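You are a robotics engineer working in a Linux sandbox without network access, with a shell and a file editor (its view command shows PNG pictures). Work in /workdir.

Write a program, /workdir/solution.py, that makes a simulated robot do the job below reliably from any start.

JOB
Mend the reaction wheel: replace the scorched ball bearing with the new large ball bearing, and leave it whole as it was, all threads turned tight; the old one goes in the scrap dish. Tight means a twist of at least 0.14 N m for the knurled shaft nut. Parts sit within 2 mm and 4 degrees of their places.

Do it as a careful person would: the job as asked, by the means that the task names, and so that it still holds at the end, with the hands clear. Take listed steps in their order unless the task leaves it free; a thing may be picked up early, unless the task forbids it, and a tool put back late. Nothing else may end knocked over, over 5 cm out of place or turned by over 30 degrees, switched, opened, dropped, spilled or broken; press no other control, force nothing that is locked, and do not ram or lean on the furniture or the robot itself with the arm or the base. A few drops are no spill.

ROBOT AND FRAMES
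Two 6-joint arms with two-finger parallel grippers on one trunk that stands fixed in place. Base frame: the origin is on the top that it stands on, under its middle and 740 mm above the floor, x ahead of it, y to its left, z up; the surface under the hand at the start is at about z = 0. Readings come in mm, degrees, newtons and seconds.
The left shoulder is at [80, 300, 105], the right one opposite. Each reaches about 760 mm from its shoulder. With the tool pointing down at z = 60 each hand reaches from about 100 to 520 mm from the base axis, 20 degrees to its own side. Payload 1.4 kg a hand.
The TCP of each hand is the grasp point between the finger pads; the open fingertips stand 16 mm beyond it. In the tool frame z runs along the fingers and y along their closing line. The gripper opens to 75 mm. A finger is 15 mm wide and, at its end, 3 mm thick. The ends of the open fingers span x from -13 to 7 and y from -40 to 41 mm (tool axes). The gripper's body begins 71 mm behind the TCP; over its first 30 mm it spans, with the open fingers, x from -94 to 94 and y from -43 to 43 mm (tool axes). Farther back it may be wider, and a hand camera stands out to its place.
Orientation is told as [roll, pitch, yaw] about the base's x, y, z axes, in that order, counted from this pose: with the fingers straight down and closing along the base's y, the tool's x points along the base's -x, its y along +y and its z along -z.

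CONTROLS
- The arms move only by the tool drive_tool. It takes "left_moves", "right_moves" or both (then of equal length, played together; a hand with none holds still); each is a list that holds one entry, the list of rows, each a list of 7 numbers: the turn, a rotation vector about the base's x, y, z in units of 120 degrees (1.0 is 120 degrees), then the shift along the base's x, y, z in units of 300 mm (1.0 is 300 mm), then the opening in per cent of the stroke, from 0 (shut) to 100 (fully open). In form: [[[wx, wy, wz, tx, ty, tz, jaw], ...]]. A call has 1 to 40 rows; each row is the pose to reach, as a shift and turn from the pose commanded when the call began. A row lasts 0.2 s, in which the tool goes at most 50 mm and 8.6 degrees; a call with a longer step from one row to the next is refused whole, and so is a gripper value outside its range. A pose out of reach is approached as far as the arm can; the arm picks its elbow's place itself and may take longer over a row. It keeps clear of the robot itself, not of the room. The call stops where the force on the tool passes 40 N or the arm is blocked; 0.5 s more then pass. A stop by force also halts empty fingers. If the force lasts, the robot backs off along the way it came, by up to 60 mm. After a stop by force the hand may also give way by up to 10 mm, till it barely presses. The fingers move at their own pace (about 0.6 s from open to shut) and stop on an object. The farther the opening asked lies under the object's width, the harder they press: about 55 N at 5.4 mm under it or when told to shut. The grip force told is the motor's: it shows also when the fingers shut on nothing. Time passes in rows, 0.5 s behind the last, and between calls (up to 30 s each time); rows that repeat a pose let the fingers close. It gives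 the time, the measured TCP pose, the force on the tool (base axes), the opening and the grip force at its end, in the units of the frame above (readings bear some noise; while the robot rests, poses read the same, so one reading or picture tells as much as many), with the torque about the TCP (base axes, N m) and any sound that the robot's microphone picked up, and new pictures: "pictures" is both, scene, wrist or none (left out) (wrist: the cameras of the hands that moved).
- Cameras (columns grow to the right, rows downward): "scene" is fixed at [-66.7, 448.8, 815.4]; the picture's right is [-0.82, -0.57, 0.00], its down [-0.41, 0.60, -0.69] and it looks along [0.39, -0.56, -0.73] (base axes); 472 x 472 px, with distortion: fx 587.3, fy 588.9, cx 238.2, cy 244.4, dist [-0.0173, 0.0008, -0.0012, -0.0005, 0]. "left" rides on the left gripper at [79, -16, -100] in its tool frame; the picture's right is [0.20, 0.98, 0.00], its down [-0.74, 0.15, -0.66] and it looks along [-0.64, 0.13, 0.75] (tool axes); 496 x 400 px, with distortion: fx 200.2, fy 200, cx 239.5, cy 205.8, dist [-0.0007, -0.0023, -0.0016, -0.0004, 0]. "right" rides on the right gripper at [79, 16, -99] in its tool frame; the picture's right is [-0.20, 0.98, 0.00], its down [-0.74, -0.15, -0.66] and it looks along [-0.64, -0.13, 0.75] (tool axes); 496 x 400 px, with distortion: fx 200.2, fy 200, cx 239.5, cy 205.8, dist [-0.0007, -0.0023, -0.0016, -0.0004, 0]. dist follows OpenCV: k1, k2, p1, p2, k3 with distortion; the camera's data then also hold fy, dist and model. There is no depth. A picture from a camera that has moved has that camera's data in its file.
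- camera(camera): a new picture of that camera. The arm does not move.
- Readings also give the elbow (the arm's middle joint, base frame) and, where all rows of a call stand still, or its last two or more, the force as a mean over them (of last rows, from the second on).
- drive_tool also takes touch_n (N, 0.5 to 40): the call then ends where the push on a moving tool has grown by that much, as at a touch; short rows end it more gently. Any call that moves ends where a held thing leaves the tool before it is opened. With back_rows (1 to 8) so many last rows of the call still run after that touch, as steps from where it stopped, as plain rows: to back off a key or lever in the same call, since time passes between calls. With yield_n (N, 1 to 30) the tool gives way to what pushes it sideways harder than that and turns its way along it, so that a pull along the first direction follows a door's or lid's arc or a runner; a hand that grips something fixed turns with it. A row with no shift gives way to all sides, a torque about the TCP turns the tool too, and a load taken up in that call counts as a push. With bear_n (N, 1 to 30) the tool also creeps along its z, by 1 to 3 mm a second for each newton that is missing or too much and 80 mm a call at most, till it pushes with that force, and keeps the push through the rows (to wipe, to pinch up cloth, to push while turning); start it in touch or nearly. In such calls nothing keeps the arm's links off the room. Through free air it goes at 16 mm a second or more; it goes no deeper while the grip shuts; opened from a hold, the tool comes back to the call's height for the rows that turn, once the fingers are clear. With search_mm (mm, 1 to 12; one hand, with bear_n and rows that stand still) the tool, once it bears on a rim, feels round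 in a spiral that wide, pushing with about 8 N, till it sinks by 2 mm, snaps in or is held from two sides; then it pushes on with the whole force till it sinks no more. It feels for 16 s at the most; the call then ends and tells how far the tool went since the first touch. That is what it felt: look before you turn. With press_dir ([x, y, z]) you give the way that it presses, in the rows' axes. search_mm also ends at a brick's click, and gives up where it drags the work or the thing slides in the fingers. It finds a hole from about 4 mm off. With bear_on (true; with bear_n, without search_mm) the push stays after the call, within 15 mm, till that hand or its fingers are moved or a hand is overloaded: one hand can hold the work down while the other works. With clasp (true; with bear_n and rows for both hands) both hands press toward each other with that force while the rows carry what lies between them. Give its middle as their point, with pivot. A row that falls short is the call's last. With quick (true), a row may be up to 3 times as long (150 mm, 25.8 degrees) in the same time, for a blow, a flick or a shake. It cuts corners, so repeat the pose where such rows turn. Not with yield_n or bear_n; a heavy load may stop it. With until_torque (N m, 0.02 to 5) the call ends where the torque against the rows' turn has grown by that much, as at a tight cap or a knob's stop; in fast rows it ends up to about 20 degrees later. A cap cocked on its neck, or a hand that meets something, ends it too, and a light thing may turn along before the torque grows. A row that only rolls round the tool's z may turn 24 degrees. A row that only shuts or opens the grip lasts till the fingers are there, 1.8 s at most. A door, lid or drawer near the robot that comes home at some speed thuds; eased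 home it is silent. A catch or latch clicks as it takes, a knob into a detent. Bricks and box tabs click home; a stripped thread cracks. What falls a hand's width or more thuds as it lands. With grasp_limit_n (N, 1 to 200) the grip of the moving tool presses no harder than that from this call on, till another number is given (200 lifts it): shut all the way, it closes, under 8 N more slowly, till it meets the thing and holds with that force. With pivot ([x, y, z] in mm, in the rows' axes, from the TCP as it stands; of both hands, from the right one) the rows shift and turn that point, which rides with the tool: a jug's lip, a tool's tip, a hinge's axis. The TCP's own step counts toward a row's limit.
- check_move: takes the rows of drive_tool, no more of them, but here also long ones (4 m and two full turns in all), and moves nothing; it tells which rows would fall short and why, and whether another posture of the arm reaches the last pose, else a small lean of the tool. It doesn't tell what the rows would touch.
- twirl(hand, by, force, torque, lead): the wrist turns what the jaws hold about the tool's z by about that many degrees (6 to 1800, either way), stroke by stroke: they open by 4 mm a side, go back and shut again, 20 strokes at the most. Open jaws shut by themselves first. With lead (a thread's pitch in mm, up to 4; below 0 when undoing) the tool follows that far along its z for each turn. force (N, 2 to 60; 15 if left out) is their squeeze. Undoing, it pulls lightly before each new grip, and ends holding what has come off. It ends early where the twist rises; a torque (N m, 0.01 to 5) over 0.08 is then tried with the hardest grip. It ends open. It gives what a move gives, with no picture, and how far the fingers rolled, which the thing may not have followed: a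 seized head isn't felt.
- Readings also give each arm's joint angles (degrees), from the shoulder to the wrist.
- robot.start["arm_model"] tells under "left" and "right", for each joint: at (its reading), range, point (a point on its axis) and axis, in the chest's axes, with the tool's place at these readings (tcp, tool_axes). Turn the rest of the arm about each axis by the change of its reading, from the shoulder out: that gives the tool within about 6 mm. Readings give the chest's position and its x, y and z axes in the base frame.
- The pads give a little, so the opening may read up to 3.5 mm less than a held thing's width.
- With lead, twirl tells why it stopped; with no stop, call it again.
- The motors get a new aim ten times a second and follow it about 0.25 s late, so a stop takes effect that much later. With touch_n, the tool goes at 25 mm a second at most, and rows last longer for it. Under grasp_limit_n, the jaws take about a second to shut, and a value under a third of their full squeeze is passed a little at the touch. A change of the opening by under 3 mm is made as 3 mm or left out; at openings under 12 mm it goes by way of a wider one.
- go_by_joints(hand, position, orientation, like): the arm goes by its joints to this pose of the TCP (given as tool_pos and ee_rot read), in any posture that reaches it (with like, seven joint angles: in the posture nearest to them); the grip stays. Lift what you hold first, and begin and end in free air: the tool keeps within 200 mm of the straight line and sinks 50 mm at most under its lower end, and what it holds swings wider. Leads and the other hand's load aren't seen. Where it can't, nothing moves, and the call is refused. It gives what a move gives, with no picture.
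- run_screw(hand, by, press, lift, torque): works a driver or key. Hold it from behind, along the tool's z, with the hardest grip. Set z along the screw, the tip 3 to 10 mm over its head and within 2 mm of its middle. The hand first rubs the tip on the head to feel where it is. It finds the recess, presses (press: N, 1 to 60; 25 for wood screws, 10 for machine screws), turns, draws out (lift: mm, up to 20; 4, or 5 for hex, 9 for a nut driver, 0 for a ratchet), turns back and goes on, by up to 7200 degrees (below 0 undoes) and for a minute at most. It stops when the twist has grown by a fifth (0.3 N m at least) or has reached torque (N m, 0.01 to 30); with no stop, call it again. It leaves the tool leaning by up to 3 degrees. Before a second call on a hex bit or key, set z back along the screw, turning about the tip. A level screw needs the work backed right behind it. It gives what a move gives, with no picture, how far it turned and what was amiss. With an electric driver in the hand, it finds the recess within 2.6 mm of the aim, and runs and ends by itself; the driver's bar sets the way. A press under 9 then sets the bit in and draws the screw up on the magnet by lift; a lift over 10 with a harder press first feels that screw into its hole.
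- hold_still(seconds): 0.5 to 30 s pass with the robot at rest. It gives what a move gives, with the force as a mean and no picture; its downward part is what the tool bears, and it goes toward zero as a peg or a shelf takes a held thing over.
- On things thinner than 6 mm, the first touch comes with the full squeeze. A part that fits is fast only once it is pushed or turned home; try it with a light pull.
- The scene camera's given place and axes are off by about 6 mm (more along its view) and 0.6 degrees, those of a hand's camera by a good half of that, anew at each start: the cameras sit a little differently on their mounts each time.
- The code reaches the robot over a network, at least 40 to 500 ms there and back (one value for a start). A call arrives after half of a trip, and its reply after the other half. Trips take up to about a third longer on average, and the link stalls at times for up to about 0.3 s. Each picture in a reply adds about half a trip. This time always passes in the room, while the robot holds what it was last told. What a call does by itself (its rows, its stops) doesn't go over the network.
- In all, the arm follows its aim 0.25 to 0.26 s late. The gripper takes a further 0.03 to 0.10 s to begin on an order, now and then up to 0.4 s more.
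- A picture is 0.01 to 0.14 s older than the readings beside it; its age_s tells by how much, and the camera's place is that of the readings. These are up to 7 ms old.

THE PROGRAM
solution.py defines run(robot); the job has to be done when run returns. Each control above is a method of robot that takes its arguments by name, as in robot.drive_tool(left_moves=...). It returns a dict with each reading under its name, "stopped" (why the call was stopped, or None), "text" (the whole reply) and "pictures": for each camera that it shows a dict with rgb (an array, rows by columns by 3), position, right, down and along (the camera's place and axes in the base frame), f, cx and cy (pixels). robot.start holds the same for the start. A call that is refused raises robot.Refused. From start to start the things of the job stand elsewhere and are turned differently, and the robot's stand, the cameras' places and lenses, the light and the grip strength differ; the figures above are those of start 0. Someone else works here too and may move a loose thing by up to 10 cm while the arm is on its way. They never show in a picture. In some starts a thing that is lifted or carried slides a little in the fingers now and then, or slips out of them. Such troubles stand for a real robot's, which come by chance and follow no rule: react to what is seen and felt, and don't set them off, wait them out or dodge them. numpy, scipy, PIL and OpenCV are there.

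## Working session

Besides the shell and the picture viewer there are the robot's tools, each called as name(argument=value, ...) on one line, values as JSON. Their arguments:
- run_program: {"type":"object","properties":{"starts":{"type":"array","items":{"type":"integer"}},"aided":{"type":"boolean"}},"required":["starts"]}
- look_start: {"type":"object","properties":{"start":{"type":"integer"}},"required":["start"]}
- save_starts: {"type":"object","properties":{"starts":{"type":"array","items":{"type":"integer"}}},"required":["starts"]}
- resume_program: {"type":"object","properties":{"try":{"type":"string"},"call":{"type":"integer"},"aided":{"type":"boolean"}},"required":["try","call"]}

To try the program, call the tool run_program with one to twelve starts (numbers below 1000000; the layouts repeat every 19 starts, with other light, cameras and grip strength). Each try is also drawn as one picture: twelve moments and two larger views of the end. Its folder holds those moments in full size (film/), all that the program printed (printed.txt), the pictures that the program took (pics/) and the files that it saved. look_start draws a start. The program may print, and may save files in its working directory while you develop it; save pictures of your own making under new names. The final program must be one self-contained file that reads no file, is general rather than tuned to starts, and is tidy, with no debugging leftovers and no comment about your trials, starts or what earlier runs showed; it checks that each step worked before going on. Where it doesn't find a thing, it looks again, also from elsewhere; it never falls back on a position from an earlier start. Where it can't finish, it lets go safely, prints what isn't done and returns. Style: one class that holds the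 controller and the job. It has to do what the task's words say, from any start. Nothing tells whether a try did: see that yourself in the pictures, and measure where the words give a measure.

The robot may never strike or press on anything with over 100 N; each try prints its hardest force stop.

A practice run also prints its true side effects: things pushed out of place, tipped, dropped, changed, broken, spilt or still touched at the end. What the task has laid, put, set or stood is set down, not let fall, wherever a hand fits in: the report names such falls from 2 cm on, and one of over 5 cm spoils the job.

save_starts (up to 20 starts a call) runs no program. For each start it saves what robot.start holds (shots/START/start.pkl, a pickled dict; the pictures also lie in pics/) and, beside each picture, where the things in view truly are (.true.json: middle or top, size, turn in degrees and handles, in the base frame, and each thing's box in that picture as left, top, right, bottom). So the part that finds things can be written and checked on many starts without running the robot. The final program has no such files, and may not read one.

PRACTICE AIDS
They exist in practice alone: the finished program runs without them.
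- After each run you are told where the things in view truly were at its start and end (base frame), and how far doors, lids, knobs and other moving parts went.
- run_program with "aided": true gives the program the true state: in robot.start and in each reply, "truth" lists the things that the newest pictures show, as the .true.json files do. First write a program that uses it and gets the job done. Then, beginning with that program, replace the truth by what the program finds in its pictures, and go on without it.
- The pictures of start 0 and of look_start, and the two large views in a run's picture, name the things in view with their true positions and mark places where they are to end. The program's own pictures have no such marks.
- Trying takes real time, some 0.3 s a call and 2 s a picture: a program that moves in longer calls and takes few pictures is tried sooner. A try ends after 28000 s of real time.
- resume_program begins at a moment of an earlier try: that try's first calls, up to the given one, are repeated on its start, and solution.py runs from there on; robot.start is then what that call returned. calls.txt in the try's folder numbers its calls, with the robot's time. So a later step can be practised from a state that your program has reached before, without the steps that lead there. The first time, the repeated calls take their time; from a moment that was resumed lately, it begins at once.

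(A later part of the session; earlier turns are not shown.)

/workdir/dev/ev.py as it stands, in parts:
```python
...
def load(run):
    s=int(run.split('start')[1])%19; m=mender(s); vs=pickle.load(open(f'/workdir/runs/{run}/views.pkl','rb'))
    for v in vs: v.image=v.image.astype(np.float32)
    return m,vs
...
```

run_program(starts=[412,413,414,415,416,417,418,419,420,421,422,423])

```text
start 412: the program ran to its end; ended at 453 s after 220 calls; force stops 0; side effects: none; picture: runs/063_start412/film.png
truly, at the start (base frame, mm): large ball bearing middle [89.0, -87.0, 5.0], turned -97.0 degrees; wheel cover middle [270.0, 80.0, 61.0], turned -90.0 degrees; scrap dish inside top [320.0, -210.0, 4.0], turned -90.0 degrees; scrap dish middle [320.0, -210.0, 11.0], turned -90.0 degrees; leaflet middle [476.0, 170.0, 133.0], turned -92.0 degrees
truly, at the end (base frame, mm): wheel cover middle [270.0, 80.0, 61.0], turned -89.0 degrees; scorched ball bearing middle [325.0, -211.0, 9.0], turned -106.0 degrees; scrap dish inside top [320.0, -210.0, 4.0], turned -90.0 degrees; scrap dish middle [320.0, -210.0, 11.0], turned -90.0 degrees; metal wrist band middle [197.0, -720.0, 30.0], turned -90.0 degrees; wrist band tester test button middle [347.0, -835.0, 83.0], slid to -0.0 (shut 0.0, open 5.0); leaflet middle [476.0, 170.0, 133.0], turned -92.0 degrees; metal wrist band middle [197.0, -862.0, 30.0], turned -60.0 degrees
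truly, parts that move: wrist band tester test button slides from 0 (shut) to 5 (open) mm: -0 at the start, -0 to -0 on the way, -0 at the end
The wheel is mended.

start 413: the program ran to its end; ended at 627 s after 369 calls; force stops 0; side effects: none; picture: runs/063_start413/film.png
truly, at the start (base frame, mm): large ball bearing middle [86.0, 70.0, 5.0], turned 171.0 degrees; wheel cover middle [220.0, 130.0, 61.0], turned -90.0 degrees; scrap dish inside top [257.0, -41.0, 4.0], turned -104.0 degrees; leaflet middle [438.0, 131.0, 133.0], turned -93.0 degrees; scrap dish middle [257.0, -41.0, 11.0], turned -104.0 degrees
truly, at the end (base frame, mm): wheel cover middle [220.0, 130.0, 61.0], turned -94.0 degrees; scorched ball bearing middle [259.0, -41.0, 9.0], turned -104.0 degrees; scrap dish inside top [257.0, -41.0, 4.0], turned -104.0 degrees; scrap dish middle [257.0, -41.0, 11.0], turned -104.0 degrees; leaflet middle [438.0, 131.0, 133.0], turned -93.0 degrees; metal wrist band middle [147.0, -670.0, 30.0], turned -90.0 degrees; metal wrist band middle [147.0, -812.0, 30.0], turned -60.0 degrees
truly, parts that move: wrist band tester test button slides from 0 (shut) to 5 (open) mm: -0 at the start, -0 to -0 on the way, -0 at the end
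Trying again, as the nut slipped out of the fingers.
Trying again, as the nut slipped out of the fingers.
The wheel is mended.

start 414: the program ran to its end; ended at 1924 s after 769 calls; force stops 0; side effects: none; picture: runs/063_start414/film.png
truly, at the start (base frame, mm): large ball bearing middle [326.0, -56.0, 5.0], turned -127.0 degrees; wheel cover middle [270.0, 80.0, 61.0], turned -90.0 degrees; scrap dish inside top [173.0, -166.0, 4.0], turned 121.0 degrees; leaflet middle [562.0, 165.0, 133.0], turned -87.0 degrees; scrap dish middle [173.0, -166.0, 11.0], turned 121.0 degrees
truly, at the end (base frame, mm): flywheel middle [270.0, 80.0, 41.0], turned 63.0 degrees; small ball bearing middle [270.0, 80.0, 59.0], turned 62.0 degrees; knurled shaft nut middle [270.0, 79.0, 71.0], turned -156.0 degrees; wheel cover middle [305.0, 250.0, 43.0], turned -56.0 degrees; scorched ball bearing middle [174.0, -166.0, 9.0], turned -120.0 degrees; scrap dish inside top [173.0, -166.0, 4.0], turned 120.0 degrees; metal wrist band middle [197.0, -720.0, 30.0], turned -90.0 degrees; leaflet middle [562.0, 165.0, 133.0], turned -87.0 degrees; scrap dish middle [173.0, -166.0, 11.0], turned 120.0 degrees; wrist band tester test button middle [347.0, -835.0, 83.0], slid to -0.0 (shut 0.0, open 5.0); metal wrist band middle [197.0, -862.0, 30.0], turned -60.0 degrees
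truly, parts that move: wrist band tester test button slides from 0 (shut) to 5 (open) mm: -0 at the start, -0 to -0 on the way, -0 at the end
Trying again, as the nut does not get tight.
Trying again, as the nut does not get tight.
Trying again, as the nut does not get tight.
Trying again, as the nut does not get tight.
Trying again, as the nut does not get tight.
Trying again, as the nut does not get tight.
Stopped, as the nut does not get tight. Not done: tighten the nut, fit the cover, see that the old bearing is still in the dish.

start 415: the program ran to its end; ended at 516 s after 227 calls; force stops 1, the hardest at 41 N; side effects: none; picture: runs/063_start415/film.png
truly, at the start (base frame, mm): large ball bearing middle [128.0, 80.0, 5.0], turned 132.0 degrees; wheel cover middle [270.0, 80.0, 61.0], turned -90.0 degrees; scrap dish inside top [291.0, -94.0, 4.0], turned 104.0 degrees; scrap dish middle [291.0, -94.0, 11.0], turned 104.0 degrees; leaflet middle [519.0, -31.0, 133.0], turned -99.0 degrees
truly, at the end (base frame, mm): wheel cover middle [270.0, 80.0, 61.0], turned -90.0 degrees; scorched ball bearing middle [290.0, -94.0, 9.0], turned -104.0 degrees; scrap dish inside top [291.0, -94.0, 4.0], turned 104.0 degrees; scrap dish middle [291.0, -94.0, 11.0], turned 104.0 degrees; leaflet middle [519.0, -31.0, 133.0], turned -99.0 degrees; metal wrist band middle [197.0, -720.0, 30.0], turned -90.0 degrees; wrist band tester test button middle [347.0, -835.0, 83.0], slid to -0.0 (shut 0.0, open 5.0); metal wrist band middle [197.0, -862.0, 30.0], turned -60.0 degrees
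truly, parts that move: wrist band tester test button slides from 0 (shut) to 5 (open) mm: -0 at the start, -0 to -0 on the way, -0 at the end
The wheel is mended.

start 416: the program ran to its end; ended at 454 s after 218 calls; force stops 1, the hardest at 46 N; side effects: none; picture: runs/063_start416/film.png
truly, at the start (base frame, mm): large ball bearing middle [129.0, 48.0, 5.0], turned 164.0 degrees; wheel cover middle [270.0, 80.0, 61.0], turned -90.0 degrees; scrap dish inside top [298.0, -102.0, 4.0], turned 81.0 degrees; scrap dish middle [298.0, -102.0, 11.0], turned 81.0 degrees; leaflet middle [550.0, 29.0, 133.0], turned -103.0 degrees
truly, at the end (base frame, mm): wheel cover middle [270.0, 80.0, 61.0], turned -90.0 degrees; scorched ball bearing middle [298.0, -102.0, 9.0], turned -104.0 degrees; scrap dish inside top [298.0, -102.0, 4.0], turned 81.0 degrees; scrap dish middle [298.0, -102.0, 11.0], turned 81.0 degrees; leaflet middle [550.0, 29.0, 133.0], turned -103.0 degrees; metal wrist band middle [197.0, -720.0, 30.0], turned -90.0 degrees; wrist band tester test button middle [347.0, -835.0, 83.0], slid to -0.0 (shut 0.0, open 5.0); metal wrist band middle [197.0, -862.0, 30.0], turned -60.0 degrees
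truly, parts that move: wrist band tester test button slides from 0 (shut) to 5 (open) mm: -0 at the start, -0 to -0 on the way, -0 at the end
The wheel is mended.

start 417: the program ran to its end; ended at 548 s after 255 calls; force stops 0; side effects: none; picture: runs/063_start417/film.png
truly, at the start (base frame, mm): large ball bearing middle [126.0, 196.0, 5.0], turned -130.0 degrees; wheel cover middle [270.0, 180.0, 61.0], turned -90.0 degrees; scrap dish inside top [276.0, -7.0, 4.0], turned 2.0 degrees; leaflet middle [512.0, 130.0, 133.0], turned -78.0 degrees; scrap dish middle [276.0, -7.0, 11.0], turned 2.0 degrees
truly, at the end (base frame, mm): wheel cover middle [270.0, 180.0, 61.0], turned -90.0 degrees; scorched ball bearing middle [277.0, -8.0, 9.0], turned -116.0 degrees; scrap dish inside top [276.0, -7.0, 4.0], turned 2.0 degrees; scrap dish middle [276.0, -7.0, 11.0], turned 2.0 degrees; metal wrist band middle [197.0, -620.0, 30.0], turned -90.0 degrees; leaflet middle [512.0, 130.0, 133.0], turned -78.0 degrees; wrist band tester test button middle [347.0, -735.0, 83.0], slid to -0.0 (shut 0.0, open 5.0); metal wrist band middle [197.0, -762.0, 30.0], turned -60.0 degrees
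truly, parts that move: wrist band tester test button slides from 0 (shut) to 5 (open) mm: -0 at the start, -0 to -0 on the way, -0 at the end
The wheel is mended.

start 418: the program ran to its end; ended at 456 s after 224 calls; force stops 0; side effects: none; picture: runs/063_start418/film.png
truly, at the start (base frame, mm): large ball bearing middle [182.0, -40.0, 5.0], turned 69.0 degrees; wheel cover middle [270.0, 80.0, 61.0], turned -90.0 degrees; scrap dish inside top [320.0, -210.0, 4.0], turned -90.0 degrees; scrap dish middle [320.0, -210.0, 11.0], turned -90.0 degrees; leaflet middle [584.0, -38.0, 133.0], turned -91.0 degrees
truly, at the end (base frame, mm): wheel cover middle [270.0, 80.0, 61.0], turned -90.0 degrees; scorched ball bearing middle [323.0, -211.0, 9.0], turned -106.0 degrees; scrap dish inside top [320.0, -210.0, 4.0], turned -90.0 degrees; scrap dish middle [320.0, -210.0, 11.0], turned -90.0 degrees; metal wrist band middle [197.0, -720.0, 30.0], turned -90.0 degrees; leaflet middle [584.0, -38.0, 133.0], turned -91.0 degrees; wrist band tester test button middle [347.0, -835.0, 83.0], slid to -0.0 (shut 0.0, open 5.0); metal wrist band middle [197.0, -862.0, 30.0], turned -60.0 degrees
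truly, parts that move: wrist band tester test button slides from 0 (shut) to 5 (open) mm: -0 at the start, -0 to -0 on the way, -0 at the end
The wheel is mended.

start 419: the program ran to its end; ended at 533 s after 229 calls; force stops 0; side effects: none; picture: runs/063_start419/film.png
truly, at the start (base frame, mm): large ball bearing middle [108.0, -43.0, 5.0], turned 98.0 degrees; wheel cover middle [170.0, 80.0, 61.0], turned -90.0 degrees; scrap dish inside top [220.0, -210.0, 4.0], turned -90.0 degrees; scrap dish middle [220.0, -210.0, 11.0], turned -90.0 degrees; leaflet middle [474.0, -15.0, 133.0], turned -78.0 degrees
truly, at the end (base frame, mm): wheel cover middle [170.0, 80.0, 61.0], turned -91.0 degrees; scorched ball bearing middle [222.0, -208.0, 9.0], turned -98.0 degrees; scrap dish inside top [220.0, -210.0, 4.0], turned -90.0 degrees; scrap dish middle [220.0, -210.0, 11.0], turned -90.0 degrees; leaflet middle [474.0, -15.0, 133.0], turned -78.0 degrees; metal wrist band middle [97.0, -720.0, 30.0], turned -90.0 degrees
truly, parts that move: wrist band tester test button slides from 0 (shut) to 5 (open) mm: -0 at the start, -0 to -0 on the way, -0 at the end
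The wheel is mended.

start 420: the program ran to its end; ended at 477 s after 236 calls; force stops 0; side effects: none; picture: runs/063_start420/film.png
truly, at the start (base frame, mm): large ball bearing middle [137.0, -141.0, 5.0], turned -111.0 degrees; wheel cover middle [220.0, 30.0, 61.0], turned -90.0 degrees; scrap dish inside top [270.0, -260.0, 4.0], turned -90.0 degrees; scrap dish middle [270.0, -260.0, 11.0], turned -90.0 degrees; leaflet middle [510.0, -56.0, 133.0], turned -74.0 degrees
truly, at the end (base frame, mm): wheel cover middle [220.0, 30.0, 61.0], turned -91.0 degrees; scorched ball bearing middle [268.0, -255.0, 9.0], turned -102.0 degrees; scrap dish inside top [270.0, -260.0, 4.0], turned -90.0 degrees; scrap dish middle [270.0, -260.0, 11.0], turned -90.0 degrees; leaflet middle [510.0, -56.0, 133.0], turned -74.0 degrees; metal wrist band middle [147.0, -770.0, 30.0], turned -90.0 degrees; wrist band tester test button middle [297.0, -885.0, 83.0], slid to -0.0 (shut 0.0, open 5.0)
truly, parts that move: wrist band tester test button slides from 0 (shut) to 5 (open) mm: -0 at the start, -0 to -0 on the way, -0 at the end
The wheel is mended.

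start 421: the program ran to its end; ended at 428 s after 218 calls; force stops 0; side effects: none; picture: runs/063_start421/film.png
truly, at the start (base frame, mm): large ball bearing middle [280.0, -59.0, 5.0], turned 163.0 degrees; wheel cover middle [270.0, 80.0, 61.0], turned -90.0 degrees; scrap dish inside top [320.0, -210.0, 4.0], turned -90.0 degrees; scrap dish middle [320.0, -210.0, 11.0], turned -90.0 degrees; leaflet middle [489.0, -29.0, 133.0], turned -88.0 degrees
truly, at the end (base frame, mm): wheel cover middle [270.0, 80.0, 61.0], turned -91.0 degrees; scorched ball bearing middle [317.0, -204.0, 9.0], turned -108.0 degrees; scrap dish inside top [320.0, -210.0, 4.0], turned -90.0 degrees; scrap dish middle [320.0, -210.0, 11.0], turned -90.0 degrees; leaflet middle [489.0, -29.0, 133.0], turned -88.0 degrees; metal wrist band middle [197.0, -720.0, 30.0], turned -90.0 degrees; wrist band tester test button middle [347.0, -835.0, 83.0], slid to -0.0 (shut 0.0, open 5.0); metal wrist band middle [197.0, -862.0, 30.0], turned -60.0 degrees
truly, parts that move: wrist band tester test button slides from 0 (shut) to 5 (open) mm: -0 at the start, -0 to -0 on the way, -0 at the end
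The wheel is mended.

start 422: the program ran to its end; ended at 442 s after 219 calls; force stops 0; side effects: none; picture: runs/063_start422/film.png
truly, at the start (base frame, mm): large ball bearing middle [53.0, 124.0, 5.0], turned -17.0 degrees; wheel cover middle [270.0, 180.0, 61.0], turned -90.0 degrees; scrap dish inside top [320.0, -110.0, 4.0], turned -90.0 degrees; leaflet middle [539.0, 178.0, 133.0], turned -94.0 degrees; scrap dish middle [320.0, -110.0, 11.0], turned -90.0 degrees
truly, at the end (base frame, mm): wheel cover middle [270.0, 180.0, 61.0], turned -89.0 degrees; scorched ball bearing middle [319.0, -108.0, 9.0], turned -116.0 degrees; scrap dish inside top [318.0, -111.0, 4.0], turned -90.0 degrees; scrap dish middle [318.0, -111.0, 11.0], turned -90.0 degrees; metal wrist band middle [197.0, -620.0, 30.0], turned -90.0 degrees; wrist band tester test button middle [347.0, -735.0, 83.0], slid to -0.0 (shut 0.0, open 5.0); metal wrist band middle [197.0, -762.0, 30.0], turned -60.0 degrees; leaflet middle [539.0, 178.0, 133.0], turned -94.0 degrees
truly, parts that move: wrist band tester test button slides from 0 (shut) to 5 (open) mm: -0 at the start, -0 to -0 on the way, -0 at the end
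The wheel is mended.

start 423: the program ran to its end; ended at 433 s after 233 calls; force stops 0; side effects: none; picture: runs/063_start423/film.png
truly, at the start (base frame, mm): large ball bearing middle [99.0, -89.0, 5.0], turned 141.0 degrees; wheel cover middle [270.0, 80.0, 61.0], turned -90.0 degrees; scrap dish inside top [320.0, -210.0, 4.0], turned -90.0 degrees; scrap dish middle [320.0, -210.0, 11.0], turned -90.0 degrees; leaflet middle [539.0, 74.0, 133.0], turned -80.0 degrees
truly, at the end (base frame, mm): wheel cover middle [270.0, 80.0, 61.0], turned -90.0 degrees; scorched ball bearing middle [317.0, -208.0, 9.0], turned -108.0 degrees; scrap dish inside top [320.0, -210.0, 4.0], turned -90.0 degrees; scrap dish middle [320.0, -210.0, 11.0], turned -90.0 degrees; metal wrist band middle [197.0, -720.0, 30.0], turned -90.0 degrees; leaflet middle [539.0, 74.0, 133.0], turned -80.0 degrees; wrist band tester test button middle [347.0, -835.0, 83.0], slid to -0.0 (shut 0.0, open 5.0); metal wrist band middle [197.0, -862.0, 30.0], turned -60.0 degrees
truly, parts that move: wrist band tester test button slides from 0 (shut) to 5 (open) mm: -0 at the start, -0 to -0 on the way, -0 at the end
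The wheel is mended.
```

```bash
cd /workdir/runs/063_start414; ls; ls film pics | head -50; wc -l calls.txt; sed -n 1,5p calls.txt | cut -c1-300; cat printed.txt
```

```text
calls.txt
film
film.png
pics
printed.txt
solution.py
film:
00_0s.png
01_60s.png
02_117s.png
03_174s.png
04_279s.png
05_445s.png
06_688s.png
07_895s.png
08_1104s.png
09_1298s.png
10_1604s.png
11_1924s.png

pics:
000_left.json
000_left.png
000_right.json
000_right.png
000_scene.json
000_scene.png
002_left.json
002_left.png
004_left.json
004_left.png
005_left.json
005_left.png
006_left.json
006_left.png
008_left.json
008_left.png
012_left.json
012_left.png
015_left.json
015_left.png
019_left.json
019_left.png
022_left.json
022_left.png
026_left.json
026_left.png
030_left.json
030_left.png
033_left.json
033_left.png
034_left.json
034_left.png
036_left.json
036_left.png
037_left.json
769 calls.txt
1 3.0 s drive_tool
2 5.3 s drive_tool
3 7.4 s drive_tool
4 9.3 s drive_tool
5 11.1 s drive_tool
Trying again, as the nut does not get tight.
Trying again, as the nut does not get tight.
Trying again, as the nut does not get tight.
Trying again, as the nut does not get tight.
Trying again, as the nut does not get tight.
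Trying again, as the nut does not get tight.
Stopped, as the nut does not get tight. Not done: tighten the nut, fit the cover, see that the old bearing is still in the dish.
```

View /workdir/runs/063_start414/film.png

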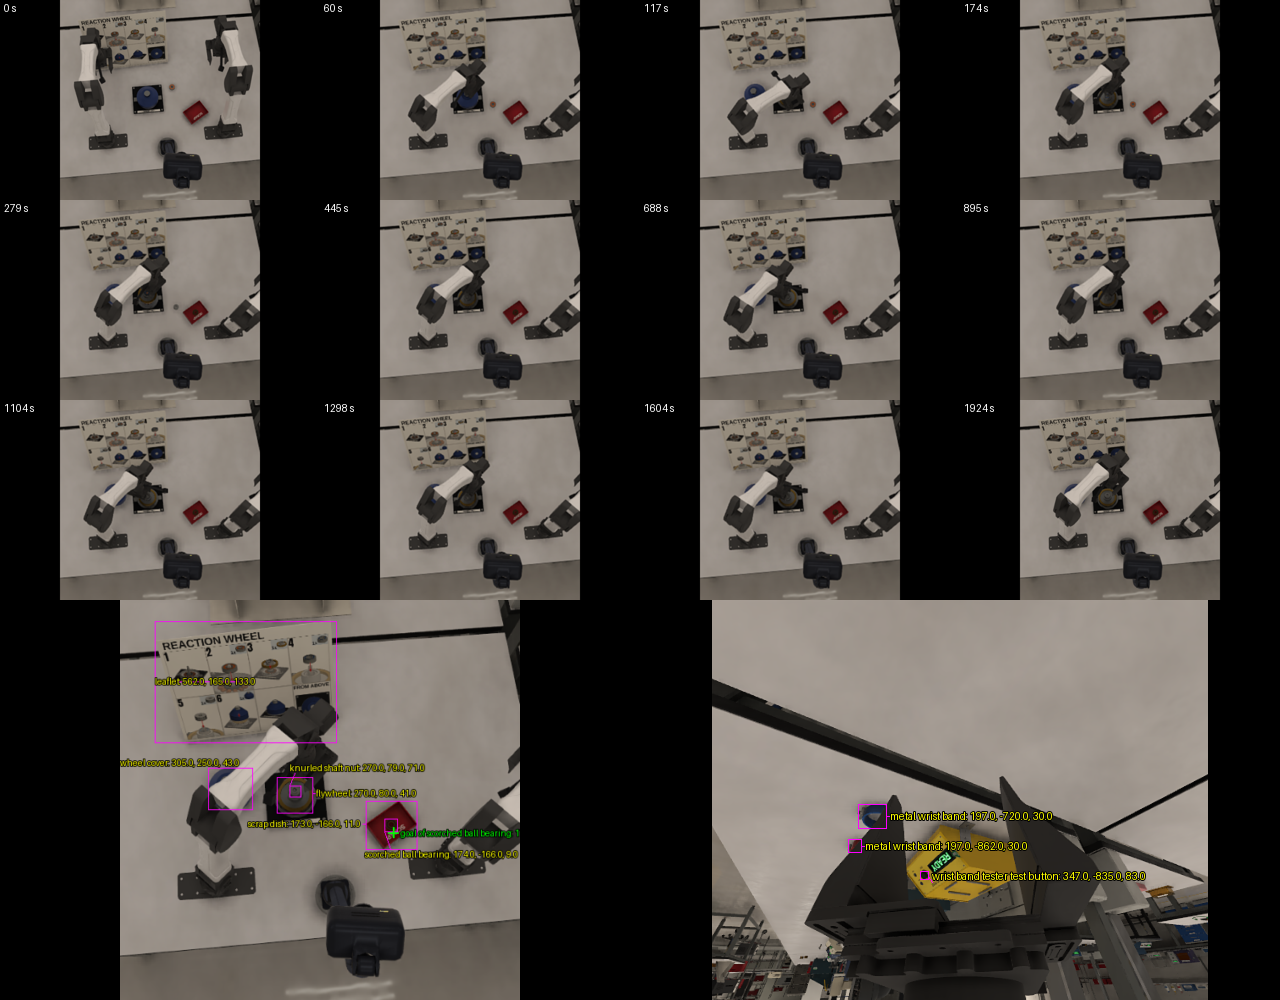

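```bash
cd /workdir/runs/063_start414; sed -n 125,260p calls.txt | awk '{printf "%s:%s:%s  ", $1,$2,$4} END{print ""}'; ls pics | grep png | tr '\n' ' ' | cut -c1-2500; cat pics/200_left.json 2>/dev/null | head -30; cat /workdir/dev/mont.py; cat /workdir/dev/dbg.py
```

```text
125:238.0:drive_tool  126:239.2:drive_tool  127:240.2:drive_tool  128:240.6:check_move  129:246.6:drive_tool  130:247.4:drive_tool  131:248.7:drive_tool  132:249.9:drive_tool  133:251.0:drive_tool  134:252.0:drive_tool  135:252.9:drive_tool  136:253.9:drive_tool  137:255.0:drive_tool  138:255.8:drive_tool  139:256.7:drive_tool  140:257.7:drive_tool  141:260.2:drive_tool  142:261.2:drive_tool  143:262.3:drive_tool  144:263.2:check_move  145:263.3:check_move  146:267.9:drive_tool  147:269.8:drive_tool  148:270.6:drive_tool  149:272.0:drive_tool  150:273.0:drive_tool  151:273.5:check_move  152:278.6:drive_tool  153:279.4:drive_tool  154:280.3:drive_tool  155:281.5:drive_tool  156:282.6:drive_tool  157:283.8:drive_tool  158:284.9:drive_tool  159:285.7:drive_tool  160:286.8:drive_tool  161:287.8:drive_tool  162:288.7:drive_tool  163:289.7:drive_tool  164:290.6:drive_tool  165:293.2:drive_tool  166:294.1:drive_tool  167:295.1:drive_tool  168:296.4:drive_tool  169:297.3:check_move  170:297.4:check_move  171:299.9:drive_tool  172:300.9:check_move  173:301.0:check_move  174:304.1:drive_tool  175:305.8:drive_tool  176:306.7:drive_tool  177:307.5:drive_tool  178:308.5:drive_tool  179:309.4:drive_tool  180:309.9:check_move  181:312.9:drive_tool  182:313.6:drive_tool  183:314.4:drive_tool  184:315.2:drive_tool  185:316.4:drive_tool  186:318.8:drive_tool  187:322.8:drive_tool  188:323.6:drive_tool  189:324.8:drive_tool  190:331.4:drive_tool  191:333.9:drive_tool  192:334.7:drive_tool  193:335.5:drive_tool  194:336.7:drive_tool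  195:343.3:drive_tool  196:345.9:drive_tool  197:346.6:drive_tool  198:348.0:drive_tool  199:354.6:drive_tool  200:357.2:drive_tool  201:358.0:drive_tool  202:359.4:drive_tool  203:365.9:drive_tool  204:368.5:drive_tool  205:369.3:drive_tool  206:370.7:drive_tool  207:377.3:drive_tool  208:379.8:drive_tool  209:380.6:drive_tool  210:382.0:drive_tool  211:388.6:drive_tool  212:391.2:drive_tool  213:391.9:drive_tool  214:393.4:drive_tool  215:399.9:drive_tool  216:402.5:drive_tool  217:403.3:drive_tool  218:404.5:drive_tool  219:411.1:drive_tool  220:413.6:drive_tool  221:414.4:drive_tool  222:415.8:drive_tool  223:422.4:drive_tool  224:424.9:drive_tool  225:425.7:drive_tool  226:427.1:drive_tool  227:433.7:drive_tool  228:436.3:drive_tool  229:437.1:drive_tool  230:438.3:drive_tool  231:444.9:drive_tool  232:447.4:drive_tool  233:448.6:drive_tool  234:455.2:drive_tool  235:457.7:drive_tool  236:458.5:drive_tool  237:459.9:drive_tool  238:466.5:drive_tool  239:469.1:drive_tool  240:469.9:drive_tool  241:470.7:drive_tool  242:472.1:drive_tool  243:478.6:drive_tool  244:481.4:drive_tool  245:482.2:drive_tool  246:483.4:drive_tool  247:490.0:drive_tool  248:492.5:drive_tool  249:493.3:drive_tool  250:494.5:drive_tool  251:501.1:drive_tool  252:503.6:drive_tool  253:504.4:drive_tool  254:505.8:drive_tool  255:512.4:drive_tool  256:515.0:drive_tool  257:516.0:drive_tool  258:517.2:drive_tool  259:523.8:drive_tool  260:526.3:drive_tool  
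000_left.png 000_right.png 000_scene.png 002_left.png 004_left.png 005_left.png 006_left.png 008_left.png 012_left.png 015_left.png 019_left.png 022_left.png 026_left.png 030_left.png 033_left.png 034_left.png 036_left.png 037_left.png 046_left.png 050_left.png 052_left.png 054_left.png 055_left.png 059_left.png 063_left.png 067_left.png 071_left.png 075_left.png 079_left.png 083_left.png 085_left.png 088_left.png 090_left.png 095_left.png 105_left.png 108_left.png 110_left.png 111_left.png 121_left.png 125_left.png 127_left.png 128_left.png 130_left.png 131_left.png 140_left.png 144_left.png 147_left.png 150_left.png 152_left.png 154_left.png 156_left.png 157_left.png 158_left.png 171_left.png 175_left.png 176_left.png 177_left.png 179_left.png 181_left.png 183_left.png 184_left.png 198_left.png 199_left.png 202_left.png 205_left.png 206_left.png 207_left.png 208_left.png 210_left.png 213_left.png 214_left.png 215_left.png 216_left.png 217_left.png 219_left.png 220_left.png 224_left.png 225_left.png 226_left.png 229_left.png 230_left.png 234_left.png 235_left.png 238_left.png 239_left.png 243_left.png 244_left.png 247_left.png 248_left.png 252_left.png 253_left.png 256_left.png 257_left.png 261_left.png 262_left.png 265_left.png 266_left.png 270_left.png 273_left.png 274_left.png 277_left.png 279_left.png 280_left.png 283_left.png 284_left.png 287_left.png 288_left.png 292_left.png 293_left.png 296_left.png 297_left.png 301_left.png 305_left.png 306_left.png 307_left.png 308_left.png 309_left.png 310_left.png 313_left.png 317_left.png 318_left.png 321_left.png 322_left.png 326_left.png 327_left.png 330_left.png 331_left.png 334_left.png 335_left.png 339_left.png 340_left.png 343_left.png 344_left.png 347_left.png 348_left.png 352_left.png 353_left.png 356_left.png 357_left.png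 360_left.png 361_left.png 364_left.png 366_left.png 367_left.png 370_left.png 371_left.png 372_left.png 375_left.png 376_left.png 379_left.png 380_left.png 384_left.png 385_left.png 388_left.png 389_left.png 392_left.png 393_left.png 398_left.png 399_left.png 400_left.png 401_left.png 402_left.png 405_left.png 406_left.png 409_left.png 410_left.png 413_left.png 415_left.png 418_left.png 419_left.png 422_left.png 423_left.png 426_left.png 427_left.png 431_left.png 432_left.png 435_left.png 436_left.png 439_left.png 442_left.png 443_left.png 447_left.png 450_left.png 451_left.png 454_left.png 455_left.png 458_left.png 459_left.png 462_left.png 463_left.png 467_left.png 468_left.png 47
import sys
from PIL import Image, ImageDraw
# usage: mont.py out cols scale [crop=x0,y0,x1,y1] files...
out,cols,sc=sys.argv[1],int(sys.argv[2]),float(sys.argv[3]); fs=sys.argv[4:]; crop=None; flip=False
if fs[0]=='flip': flip=True; fs=fs[1:]
if fs[0].startswith('crop='): crop=tuple(map(int,fs[0][5:].split(','))); fs=fs[1:]
ims=[]
for f in fs:
    im=Image.open(f).convert('RGB')
    if crop: im=im.crop(crop)
    if flip: im=im.rotate(180)
    im=im.resize((int(im.width*sc),int(im.height*sc)),Image.LANCZOS)
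    ImageDraw.Draw(im).text((3,3),'/'.join(f.split('/')[-3:]).replace('/pics','').replace('.png',''),fill=(255,255,0)); ims.append(im)
w=max(i.width for i in ims);h=max(i.height for i in ims)
W=Image.new('RGB',(w*min(cols,len(ims)),h*((len(ims)+cols-1)//cols)))
for k,i in enumerate(ims): W.paste(i,(w*(k%cols),h*(k//cols)))
W.save(out)
"""development wrapper: logging, checkpoints, resuming"""
import sys,pickle,types,os,traceback,copy,json
import numpy as np
np.set_printoptions(precision=2,suppress=True,linewidth=220)
def f(a,n=1): return '['+' '.join(f'{x:.{n}f}' for x in np.ravel(a))+']'
NAMES={'cover':'wheel cover','nut':'knurled shaft nut','flywheel':'flywheel','small bearing':'small ball bearing','old bearing':'scorched ball bearing','new bearing':'large ball bearing','dish':'scrap dish'}
def make(G,resume=None,stop=None,extra=None,DROP=None):
    W=G['WheelMender']; gap=G['gap']
    class Dev(W):
        N=[0]
        n=property(lambda s:s.N[0])
        def __init__(s,robot):
            s.views=[]; s.true={}
            if resume:
                s.__dict__.update(pickle.load(open(f'/workdir/runs/{resume[0]}/ck_{resume[1]}.pkl','rb'))); s.robot=robot; s.now['pictures']={}; s.map_wall(); s.__dict__.pop('n',0); s.N[0]=resume[1]; s.main_column=s.column
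            else: W.__init__(s,robot); s.note_true(robot.start)
        def note_true(s,o):
            for t in o.get('truth',[]) or []:
                if 'centre' in t and 'foot_top_z' in t: s.true[t['name']]=t
        opening=False; dropped=0; rng=None
        def drive(s,aims,*a,**k):
            h=s.held
            if DROP and h and h.name not in s.stack and s.jaw==0 and s.dropped<DROP.get('max',4):
                if s.rng is None: s.rng=np.random.default_rng(int(abs(s.robot.start['left_tool_pos'][2])*1000+abs(s.robot.start['right_tool_pos'][0])*10+s.robot.start['pictures']['scene']['rgb'].sum()%9973 if 'scene' in s.robot.start.get('pictures',{}) else 0)+DROP.get('salt',0))
                if not hasattr(h,'fuse'): h.fuse=int(s.rng.integers(2,DROP.get('rows',36))) if s.rng.random()<DROP.get(h.name.split()[0],0) else 10**9
                if h.fuse<min(len(aims),38):
                    s.opening=True; s.dropped+=1; h.fuse,n=10**9,h.fuse
                    k.pop('pictures',None)
                    try: W.drive(s,(aims+aims[-1:]*2)[:n+2],*a,**k)
                    finally: s.opening=False
                    print('## drop',h.name,'at',f(s.rel(s.tool@h.pose),0),'call',s.n)
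                    s.call('hold_still',seconds=0.5)
                    return W.drive(s,[s.aim]*4)
                h.fuse-=len(aims)
            return W.drive(s,aims,*a,**k)
        def inspect(s,name,point):
            n=s.n; r=W.inspect(s,name,point); t=s.true.get(NAMES[name]); o=s.true.get('wheel0'); T=s.places.get(name)
            est='-' if T is None else f(G['carry'](T,[0,0,G['PARTS'][name].top/2])-s.jig[:3,3],0)+' tilt %.0f'%G['angle'](T[:3,2],G['UP'])
            print('## inspect',name,f'{n}-{s.n}','at',f((point-s.jig[:3,3])[:2],0),'est',est,'true',t and o and f(np.array(t['centre'])-[*o['centre'][:2],0],0)+' tilt %.0f'%t['tilt']); return r
        def hold_for(s,name,T):
            y,g=W.hold_for(s,name,T); print(('## ' if abs(s.lean_in(g))>1 else '   ')+'hold',name,'yaw %.0f lean %.0f'%(y,s.lean_in(g))); return y,g
        def route(s,goal):
            n=s.n; r=W.route(s,goal)
            if s.n-n>1: print('## detour' if s.n-n<9 or len(r)>3 else '## barred',n,s.n-n,s.hand,f(s.tool[:3,3],0),[f(x[:3,3],0) for x in r])
            return r
        def draw_out(s,name,T):
            print('## draw out',name,s.n); W.draw_out(s,name,T); s.truths()
        def call(s,control,**k):
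            if s.opening and control=='drive_tool':
                for row in k[s.hand+'_moves'][0][-2:]: row[6]=(G['PARTS'][s.held.name].width+5)/.75
            o=W.call(s,control,**k); s.N[0]+=1; s.note_true(o)
            ex=[l for l in o['text'].split('\n') if not l.startswith(('left_','right_','clock','chest','left joints','right joints','truth','{','picture','every row','left hand would','right hand would'))and l.strip()]
            ex=[l[:160] for l in ex if 'png' not in l]
            if ex or o['stopped']: print('   !!',s.n,o['stopped'],ex)
            return o
        def rel(s,T): return (np.linalg.inv(s.jig)@T)[:3,3]
        def go(s,*goals,**k):
            mot=lambda T:s.solve(T,s.q,s.chain)[0]
            a0=mot(s.aim); m0=mot(s.read_pose(s.hand)); q0=s.q; t0=s.now['clock']; b0,l0=s.bias.copy(),s.lag.copy()
            r=W.go(s,*goals,**k); o=s.now
            open('joints.txt','a').write(json.dumps(dict(n=s.n,dt=o['clock']-t0,a0=list(a0),m0=list(m0),a1=list(mot(s.aim)),m1=list(mot(s.read_pose(s.hand))),want=list(s.solve(goals[-1],s.q)[0]),q0=list(q0),q1=list(s.q),free=k.get('free',True),force=s.force[2],bias=list(b0),lag=list(l0),ok=bool(r)))+'\n')
            print(f" {s.n} t{o['clock']:.0f} go",f(s.rel(goals[-1])),'miss',f(gap(goals[-1],s.tool)),'F',f(o[s.hand+'_contact_force']),'Tz %.2f w %.1f'%(o[s.hand+'_ft_torque'][2],s.width),{a:b for a,b in k.items() if a in('push','jaw')} or '')
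            return r
        def set_jaw(s,w,**k):
            T=s.tool; r=W.set_jaw(s,w,**k); print(f" {s.n} jaw",w,'->',s.width,s.now[s.hand+'_grip_force'],'moved',f(gap(s.tool,T))); return r
        def register(s,v,*a):
            T=np.linalg.inv(s.jig)@s.true_chain(v.q)[0]; r=W.register(s,v,*a)
            print('     reg',r,f(gap(np.linalg.inv(s.jig)@v.tool,T),2) if r else '')
            d=copy.copy(v); d.image=v.image.astype(np.float16); d.held=copy.deepcopy(v.held); d.jig=s.jig; d.n=s.n; d.mount=s.mount.copy(); d.true=copy.deepcopy(s.true); d.stack=dict(s.stack); s.views.append(d)
            return r
        def fit_part(s,v,name,T,*a,**k):
            r=W.fit_part(s,v,name,T,*a,**k); z=r.pose[:3,2]
            if a[0]==(5,6,10): return r
            print('     fit',name,r.count,'%.2f'%r.share,'at',f(s.rel(r.pose),2),'tilt',f(np.degrees(z[:2])),'moved',f(gap(r.pose,T)[:5]),'sd',f(np.sqrt(np.diag(r.doubt))[:5],2)); return r
        def nut_height(s,v,g):
            r=W.nut_height(s,v,g); print('     nut height',r and round(r,2),'guess %.2f'%g); return r
        def shaft_height(s,v,n):
            r=W.shaft_height(s,v,n); print('     shaft height',n,r and round(r,2)); return r
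        def see_dish(s,v):
            r=W.see_dish(s,v); print('     dish',r and (r.count,round(r.share,2),f(s.rel(r.pose)),round(gap(r.pose,np.eye(4))[5]))); return r
        def recover(s,n):
            s.check('recover'); W.recover(s,n); s.check('recovered')
        def truths(s):
            o=s.true.get('wheel0') or s.true.get('wheel cover')
            if o:
                s.true.setdefault('wheel0',o)
                print('   TRUTH',' | '.join(f"{n[:9]} {f(np.array(t['centre'][:2])-o['centre'][:2],0)} z{t['foot_top_z'][0]:.0f} tilt{t['tilt']}" for n,t in s.true.items() if n[:4] not in('leaf','whee','meta','wris') or n=='wheel cover'))
        def check(s,name):
            d={k:v for k,v in s.__dict__.items() if k not in('robot','views')}; d['now']={k:v for k,v in s.now.items() if k!='pictures'}
            pickle.dump(d,open(f'ck_{s.n}.pkl','wb')); print(f"== {name}: checkpoint {s.n} t={s.now['clock']:.0f} bias",f(s.bias,2),'lag',f(s.lag,2),'err',f(s.error[:6]),'jig',f(s.error[18:]),{k:f(s.rel(v)[:2],0) for k,v in s.places.items()}); s.truths()
        def steps(s):
            out=[]; on=not resume; 
            def wrap(i,name,fn):
                def g():
                    s.stage=i; s.check(name); fn()
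                return name,g
            for i,(name,fn) in enumerate(W.steps(s)):
                if name==stop: break
                if not resume or i>=s.stage: out.append(wrap(i,name,fn))
            s.last_stage=i+(name!=stop)
            return out
    def run(robot):
        out=sys.stdout; sys.stdout=open('log.txt','w')
        try: run2(robot)
        finally:
            sys.stdout.close(); sys.stdout=out; L=open('log.txt').read().split('\n')
            keep=[]
            for i,l in enumerate(L):
                if (l.startswith(('Trying','Stopped','The ','Traceback','##')) and not (extra and l.startswith(('## hold','## inspect')))) or 'Error' in l: keep.append(l[:200])
                if l.startswith('== recover:') and not DROP: keep+=[l[:36]]
            print('\n'.join(keep[:40]+[l[:260] for l in L[-2:-1]]))
    def run2(robot):
        m=Dev(robot)
        try:
            if extra is None or not getattr(extra,'only',0): m.work(); m.stage=m.last_stage
            if extra: m.check('extra'); extra(m)
            m.check('end')
        except Exception: traceback.print_exc(file=sys.stdout); m.check('failed')
        finally: pickle.dump(m.views,open('views.pkl','wb'))
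    return run
```

```bash
cd /workdir/runs/063_start414; sed -n 1,190p calls.txt | awk '{printf "%s:%.1f%s  ", $1,$2-p,($4=="check_move"?"c":""); p=$2} END{print ""}'; cat pics/198_left.json; echo; for f in pics/*_left.json; do python3 - "$f" <<'E'
import sys,json
d=json.load(open(sys.argv[1])); n=int(sys.argv[1][5:8])
if n<235: print(n,[round(x) for x in d['position']],d.get('clock'),end=' | ')
else: sys.exit()
E
done 2>/dev/null | cut -c1-4000
```

```text
1:3.0  2:2.3  3:2.1  4:1.9  5:1.8  6:1.8  7:11.6c  8:0.2c  9:3.8  10:0.2c  11:0.1c  12:3.4  13:0.2c  14:0.1c  15:3.4  16:0.7c  17:0.3c  18:7.6  19:0.1c  20:0.2c  21:4.5  22:0.1c  23:0.2c  24:4.6  25:0.6c  26:4.2  27:1.4  28:0.9  29:0.8  30:1.5  31:1.1  32:1.0  33:0.9  34:1.8  35:0.1c  36:0.4c  37:3.2  38:1.9  39:1.0  40:1.1  41:0.2c  42:2.6  43:2.4  44:0.8  45:1.5  46:3.6  47:4.0  48:1.0  49:3.5  50:4.0  51:1.5  52:3.6  53:4.0  54:1.0  55:3.5  56:4.0  57:1.5  58:3.6  59:4.0  60:0.9  61:3.6  62:4.0  63:1.5  64:3.5  65:4.0  66:0.8  67:1.0  68:3.7  69:3.9  70:0.8  71:1.5  72:3.6  73:1.0  74:0.9  75:4.0  76:1.0  77:3.5  78:1.0  79:0.9  80:2.4  81:0.0c  82:0.3c  83:2.2  84:1.6  85:0.9  86:1.2  87:0.1c  88:2.4  89:1.8  90:1.5  91:1.1  92:1.0  93:0.9  94:1.0  95:1.7  96:0.1c  97:0.4c  98:4.9  99:1.7  100:0.9  101:1.4  102:0.1c  103:4.8  104:2.3  105:0.8  106:0.8  107:0.9  108:1.2  109:0.9  110:1.0  111:1.1  112:1.2  113:1.3  114:0.5c  115:3.5  116:2.1  117:1.0  118:1.0  119:1.0c  120:0.1c  121:3.2  122:0.9c  123:0.2c  124:5.7  125:1.4  126:1.2  127:1.0  128:0.4c  129:6.0  130:0.8  131:1.3  132:1.2  133:1.1  134:1.0  135:0.9  136:1.0  137:1.1  138:0.8  139:0.9  140:1.0  141:2.5  142:1.0  143:1.1  144:0.9c  145:0.1c  146:4.6  147:1.9  148:0.8  149:1.4  150:1.0  151:0.5c  152:5.1  153:0.8  154:0.9  155:1.2  156:1.1  157:1.2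  158:1.1  159:0.8  160:1.1  161:1.0  162:0.9  163:1.0  164:0.9  165:2.6  166:0.9  167:1.0  168:1.3  169:0.9c  170:0.1c  171:2.5  172:1.0c  173:0.1c  174:3.1  175:1.7  176:0.9  177:0.8  178:1.0  179:0.9  180:0.5c  181:3.0  182:0.7  183:0.8  184:0.8  185:1.2  186:2.4  187:4.0  188:0.8  189:1.2  190:6.6  
{"position": [209.6, 128.3, 201.8], "right": [0.594, 0.8041, 0.0239], "down": [0.6112, -0.4703, 0.6366], "along": [0.523, -0.3636, -0.7709], "f": 200.2, "cx": 239.5, "cy": 205.8, "fy": 200.0, "dist": [-0.0007, -0.0023, -0.0016, -0.0004, 0], "model": "radial", "age_s": 0.018}
0 [319, 278, 214] None | 2 [161, 335, 280] None | 4 [169, 283, 279] None | 5 [144, 230, 281] None | 6 [108, 203, 280] None | 8 [61, 191, 281] None | 12 [292, 186, 205] None | 15 [195, 147, 201] None | 19 [175, 46, 197] None | 22 [369, 58, 115] None | 26 [258, 13, 159] None | 30 [212, -86, 114] None | 33 [199, 141, 218] None | 34 [199, 141, 196] None | 36 [199, 138, 194] None | 37 [200, 136, 195] None | 46 [213, 255, 194] None | 50 [220, 254, 209] None | 52 [206, 128, 204] None | 54 [342, 121, 188] None | 55 [343, 122, 187] None | 59 [344, 123, 188] None | 63 [345, 121, 188] None | 67 [343, 123, 189] None | 71 [344, 122, 190] None | 75 [344, 122, 191] None | 79 [344, 122, 190] None | 83 [344, 123, 193] None | 85 [342, 119, 191] None | 88 [345, 121, 193] None | 90 [344, 122, 192] None | 95 [344, 122, 194] None | 105 [195, 23, 140] None | 108 [194, 21, 155] None | 110 [208, 128, 201] None | 111 [209, 128, 158] None | 121 [214, 372, 144] None | 125 [214, 368, 163] None | 127 [208, 130, 201] None | 128 [206, 128, 143] None | 130 [207, 128, 144] None | 131 [207, 128, 144] None | 140 [138, -79, 157] None | 144 [139, -77, 155] None | 147 [265, 5, 148] None | 150 [282, 7, 155] None | 152 [284, 7, 125] None | 154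 [284, 6, 141] None | 156 [209, 128, 206] None | 157 [212, 129, 201] None | 158 [211, 128, 188] None | 171 [208, 128, 202] None | 175 [216, 374, 177] None | 176 [211, 371, 130] None | 177 [214, 371, 129] None | 179 [215, 370, 147] None | 181 [206, 130, 216] None | 183 [209, 130, 212] None | 184 [211, 130, 210] None | 198 [210, 128, 202] None | 199 [208, 128, 203] None | 202 [193, 24, 157] None | 205 [140, -30, 155] None | 206 [141, -28, 119] None | 207 [141, -29, 120] None | 208 [141, -29, 120] None | 210 [142, -31, 133] None | 213 [209, 129, 202] None | 214 [207, 130, 197] None | 215 [206, 129, 201] None | 216 [206, 130, 199] None | 217 [206, 127, 186] None | 219 [246, 0, 179] None | 220 [248, 1, 175] None | 224 [246, -1, 180] None | 225 [247, 1, 174] None | 226 [248, 2, 176] None | 229 [249, 0, 180] None | 230 [248, 0, 177] None | 234 [247, 0, 178] None | 
```

```bash
cd /workdir/runs/063_start414/pics; python3 /workdir/dev/mont.py /tmp/a.png 5 1.2 crop=130,100,350,340 052_left.png 055_left.png 088_left.png 090_left.png 095_left.png 105_left.png 108_left.png 110_left.png 199_left.png 202_left.png 205_left.png 208_left.png 210_left.png 213_left.png 214_left.png 215_left.png 216_left.png 217_left.png 219_left.png 220_left.png
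```

```text
(no output)
```

View /tmp/a.png

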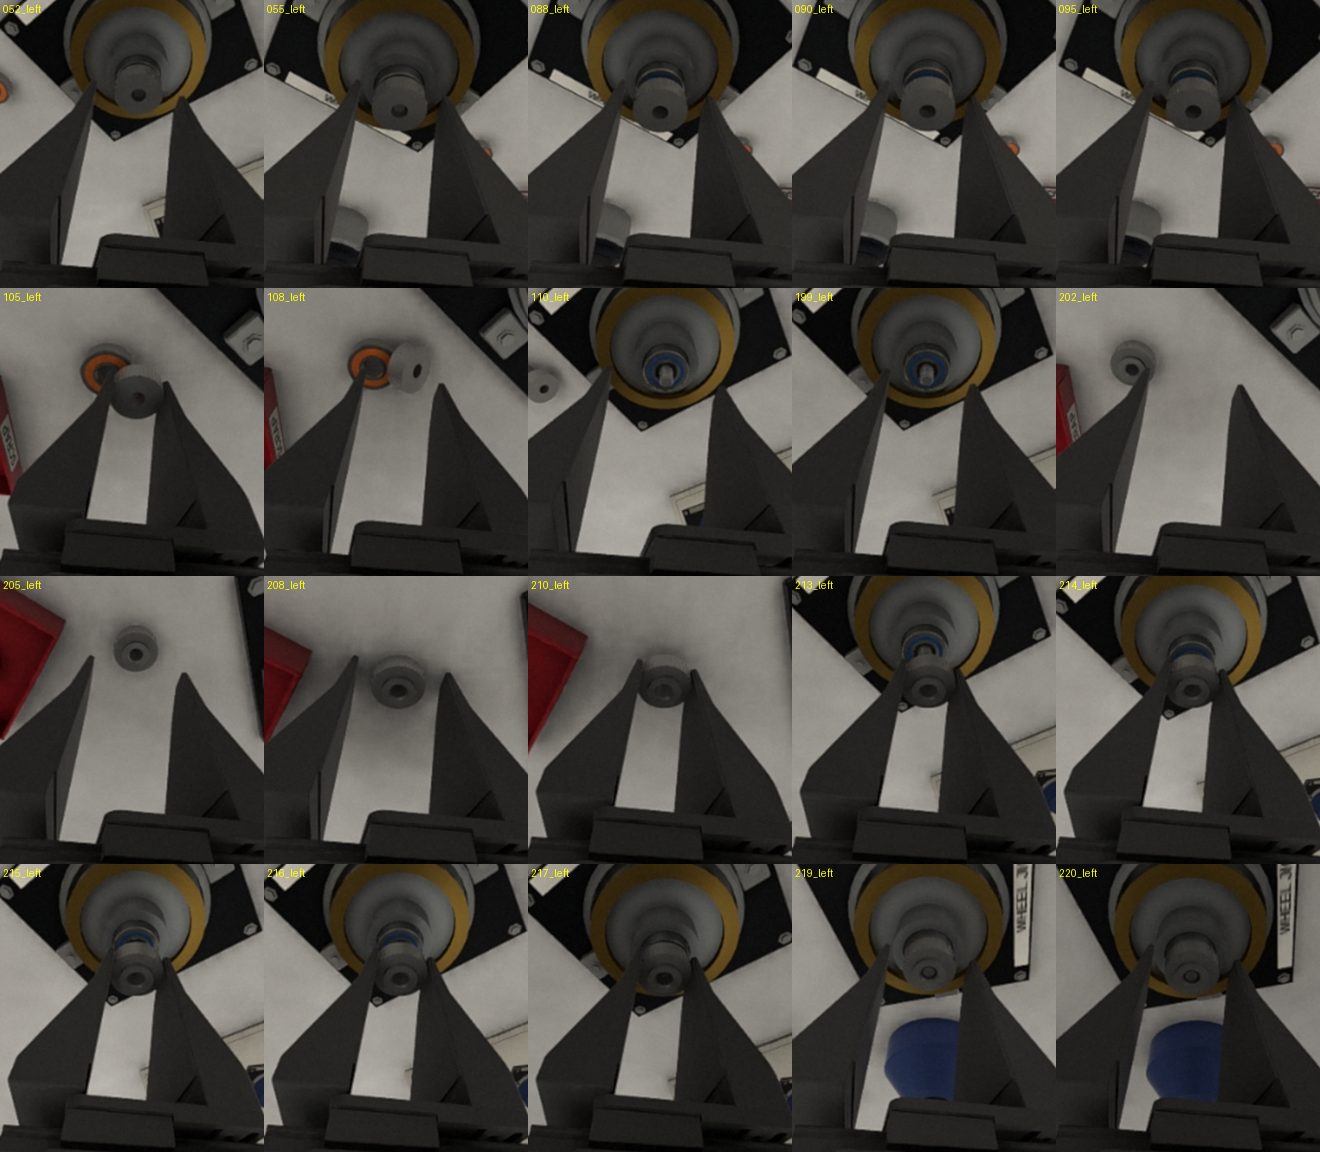

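```bash
cd /workdir/runs; ls | sed 's/_start.*//' | sort | uniq -c | awk '{printf "%s:%s ",$2,$1}'; echo; ls */log.txt | wc -l; ls */views.pkl | wc -l; python3 - <<'E'
import glob,re,numpy as np,collections
H=collections.defaultdict(list)
for f in sorted(glob.glob('0[3-6]*/log.txt')):
    L=open(f).read().split('\n')
    for i,l in enumerate(L):
        m=re.match(r" (\d+) t\d+ go \[(.*?)\] miss \[(.*?)\] F .*'push': (-[\d.]+)",l)
        if m and i+1<len(L) and ' jaw ' in L[i+1]:
            p=float(m[4]); miss=[float(x) for x in m[3].split()]
            if p in(-1.5,-3.0,-4.7,-1.4): H[p].append((-miss[2],f,m[1]))
for p,v in H.items():
    z=np.array([a[0] for a in v]); print(p,len(z),np.percentile(z,[0,1,10,50,90,99,100]).round(1)); print('  ',[(round(a,1),f.split('/')[0],n) for a,f,n in sorted(v)[-8:]])
E
```

```text
002:1 003:1 004:1 005:1 006:1 007:1 008:1 009:1 010:1 011:1 012:1 013:1 014:1 015:1 016:4 017:3 018:5 019:11 020:2 021:3 022:2 023:1 024:2 025:4 026:6 027:4 028:4 029:12 030:4 031:12 032:1 033:1 034:12 035:1 036:1 037:1 038:1 039:1 040:1 041:1 042:1 043:1 044:12 045:12 046:12 048:1 049:1 050:12 051:1 052:1 053:12 054:1 055:12 056:1 057:12 058:2 059:8 060:4 061:8 062:6 063:12 
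158
28
-3.0 69 [-0.3 -0.2  0.4  1.4  2.6  3.7  4.9]
   [(2.6, '044_start94', '38'), (2.7, '034_start44', '14'), (2.8, '034_start37', '35'), (2.8, '050_start119', '15'), (3.0, '031_start22', '26'), (3.1, '044_start71', '15'), (3.1, '050_start120', '14'), (4.9, '031_start36', '16')]
-1.5 116 [-0.8 -0.8  0.2  1.6  3.1  5.6  5.8]
   [(3.3, '055_start152', '62'), (3.4, '044_start58', '66'), (3.9, '055_start147', '534'), (4.0, '034_start52', '57'), (4.3, '055_start147', '304'), (4.3, '055_start147', '553'), (5.8, '044_start56', '74'), (5.8, '055_start147', '217')]
-4.7 66 [-0.7 -0.6 -0.2  2.   3.5  7.4 13.4]
   [(3.4, '053_start137', '80'), (3.6, '044_start94', '94'), (3.6, '055_start151', '182'), (3.8, '030_start208', '86'), (3.8, '034_start37', '90'), (3.9, '044_start75', '84'), (4.2, '044_start56', '89'), (13.4, '031_start27', '80')]
-1.4 116 [-2.3 -2.  -0.6  1.9  5.   8.2 11.3]
   [(5.9, '061_start23', '42'), (5.9, '061_start4', '62'), (6.1, '059_start5', '138'), (6.2, '060_start13', '149'), (6.5, '060_start13', '104'), (7.8, '060_start13', '35'), (8.3, '062_start23', '73'), (11.3, '059_start5', '157')]
```

```bash
cd /workdir/runs; grep -m3 TRUTH 062_start23/log.txt; python3 - <<'E'
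import glob,re,numpy as np,collections
cnt=collections.Counter(); tot=0
for f in sorted(glob.glob('0[1-5]*/log.txt')):
    L=open(f).read().split('\n')
    if not any(l.startswith('== find the things') for l in L): continue
    tot+=1
    last={}; stage=''
    ev=[]
    for l in L:
        if l.startswith('== '): prev,stage=stage,l[3:].split(':')[0]
        if 'TRUTH' in l:
            for part in l.split('TRUTH')[1].split('|'):
                m=re.match(r'\s*(.*?) \[(.*?)\] z(-?\d+)',part)
                if not m: continue
                n=m[1]; p=np.array([float(x) for x in m[2].split()]); z=float(m[3])
                if n in last and abs(z)<2 and abs(last[n][1])<2 and np.linalg.norm(p-last[n][0])>12: ev.append((n,prev,int(np.linalg.norm(p-last[n][0]))))
                last[n]=(p,z)
    drop=any(l.startswith('## drop') or 'slipped' in l for l in L)
    for e in ev:
        if not drop: cnt[e[:2]]+=1
print(tot); 
for k,v in cnt.most_common(): print(k,v)
E
```

```text
   TRUTH wheel cov [0 0] z18 tilt0 | scrap dis [50 -290] z0 tilt0
   TRUTH wheel cov [0 0] z18 tilt0 | scrap dis [50 -290] z0 tilt0 | large bal [-217 -56] z0 tilt0
   TRUTH wheel cov [0 0] z18 tilt0 | scrap dis [50 -290] z0 tilt0 | large bal [-304 -83] z0 tilt0
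114
('knurled s', 'exercise nut') 3
('knurled s', 'recovered') 1
```

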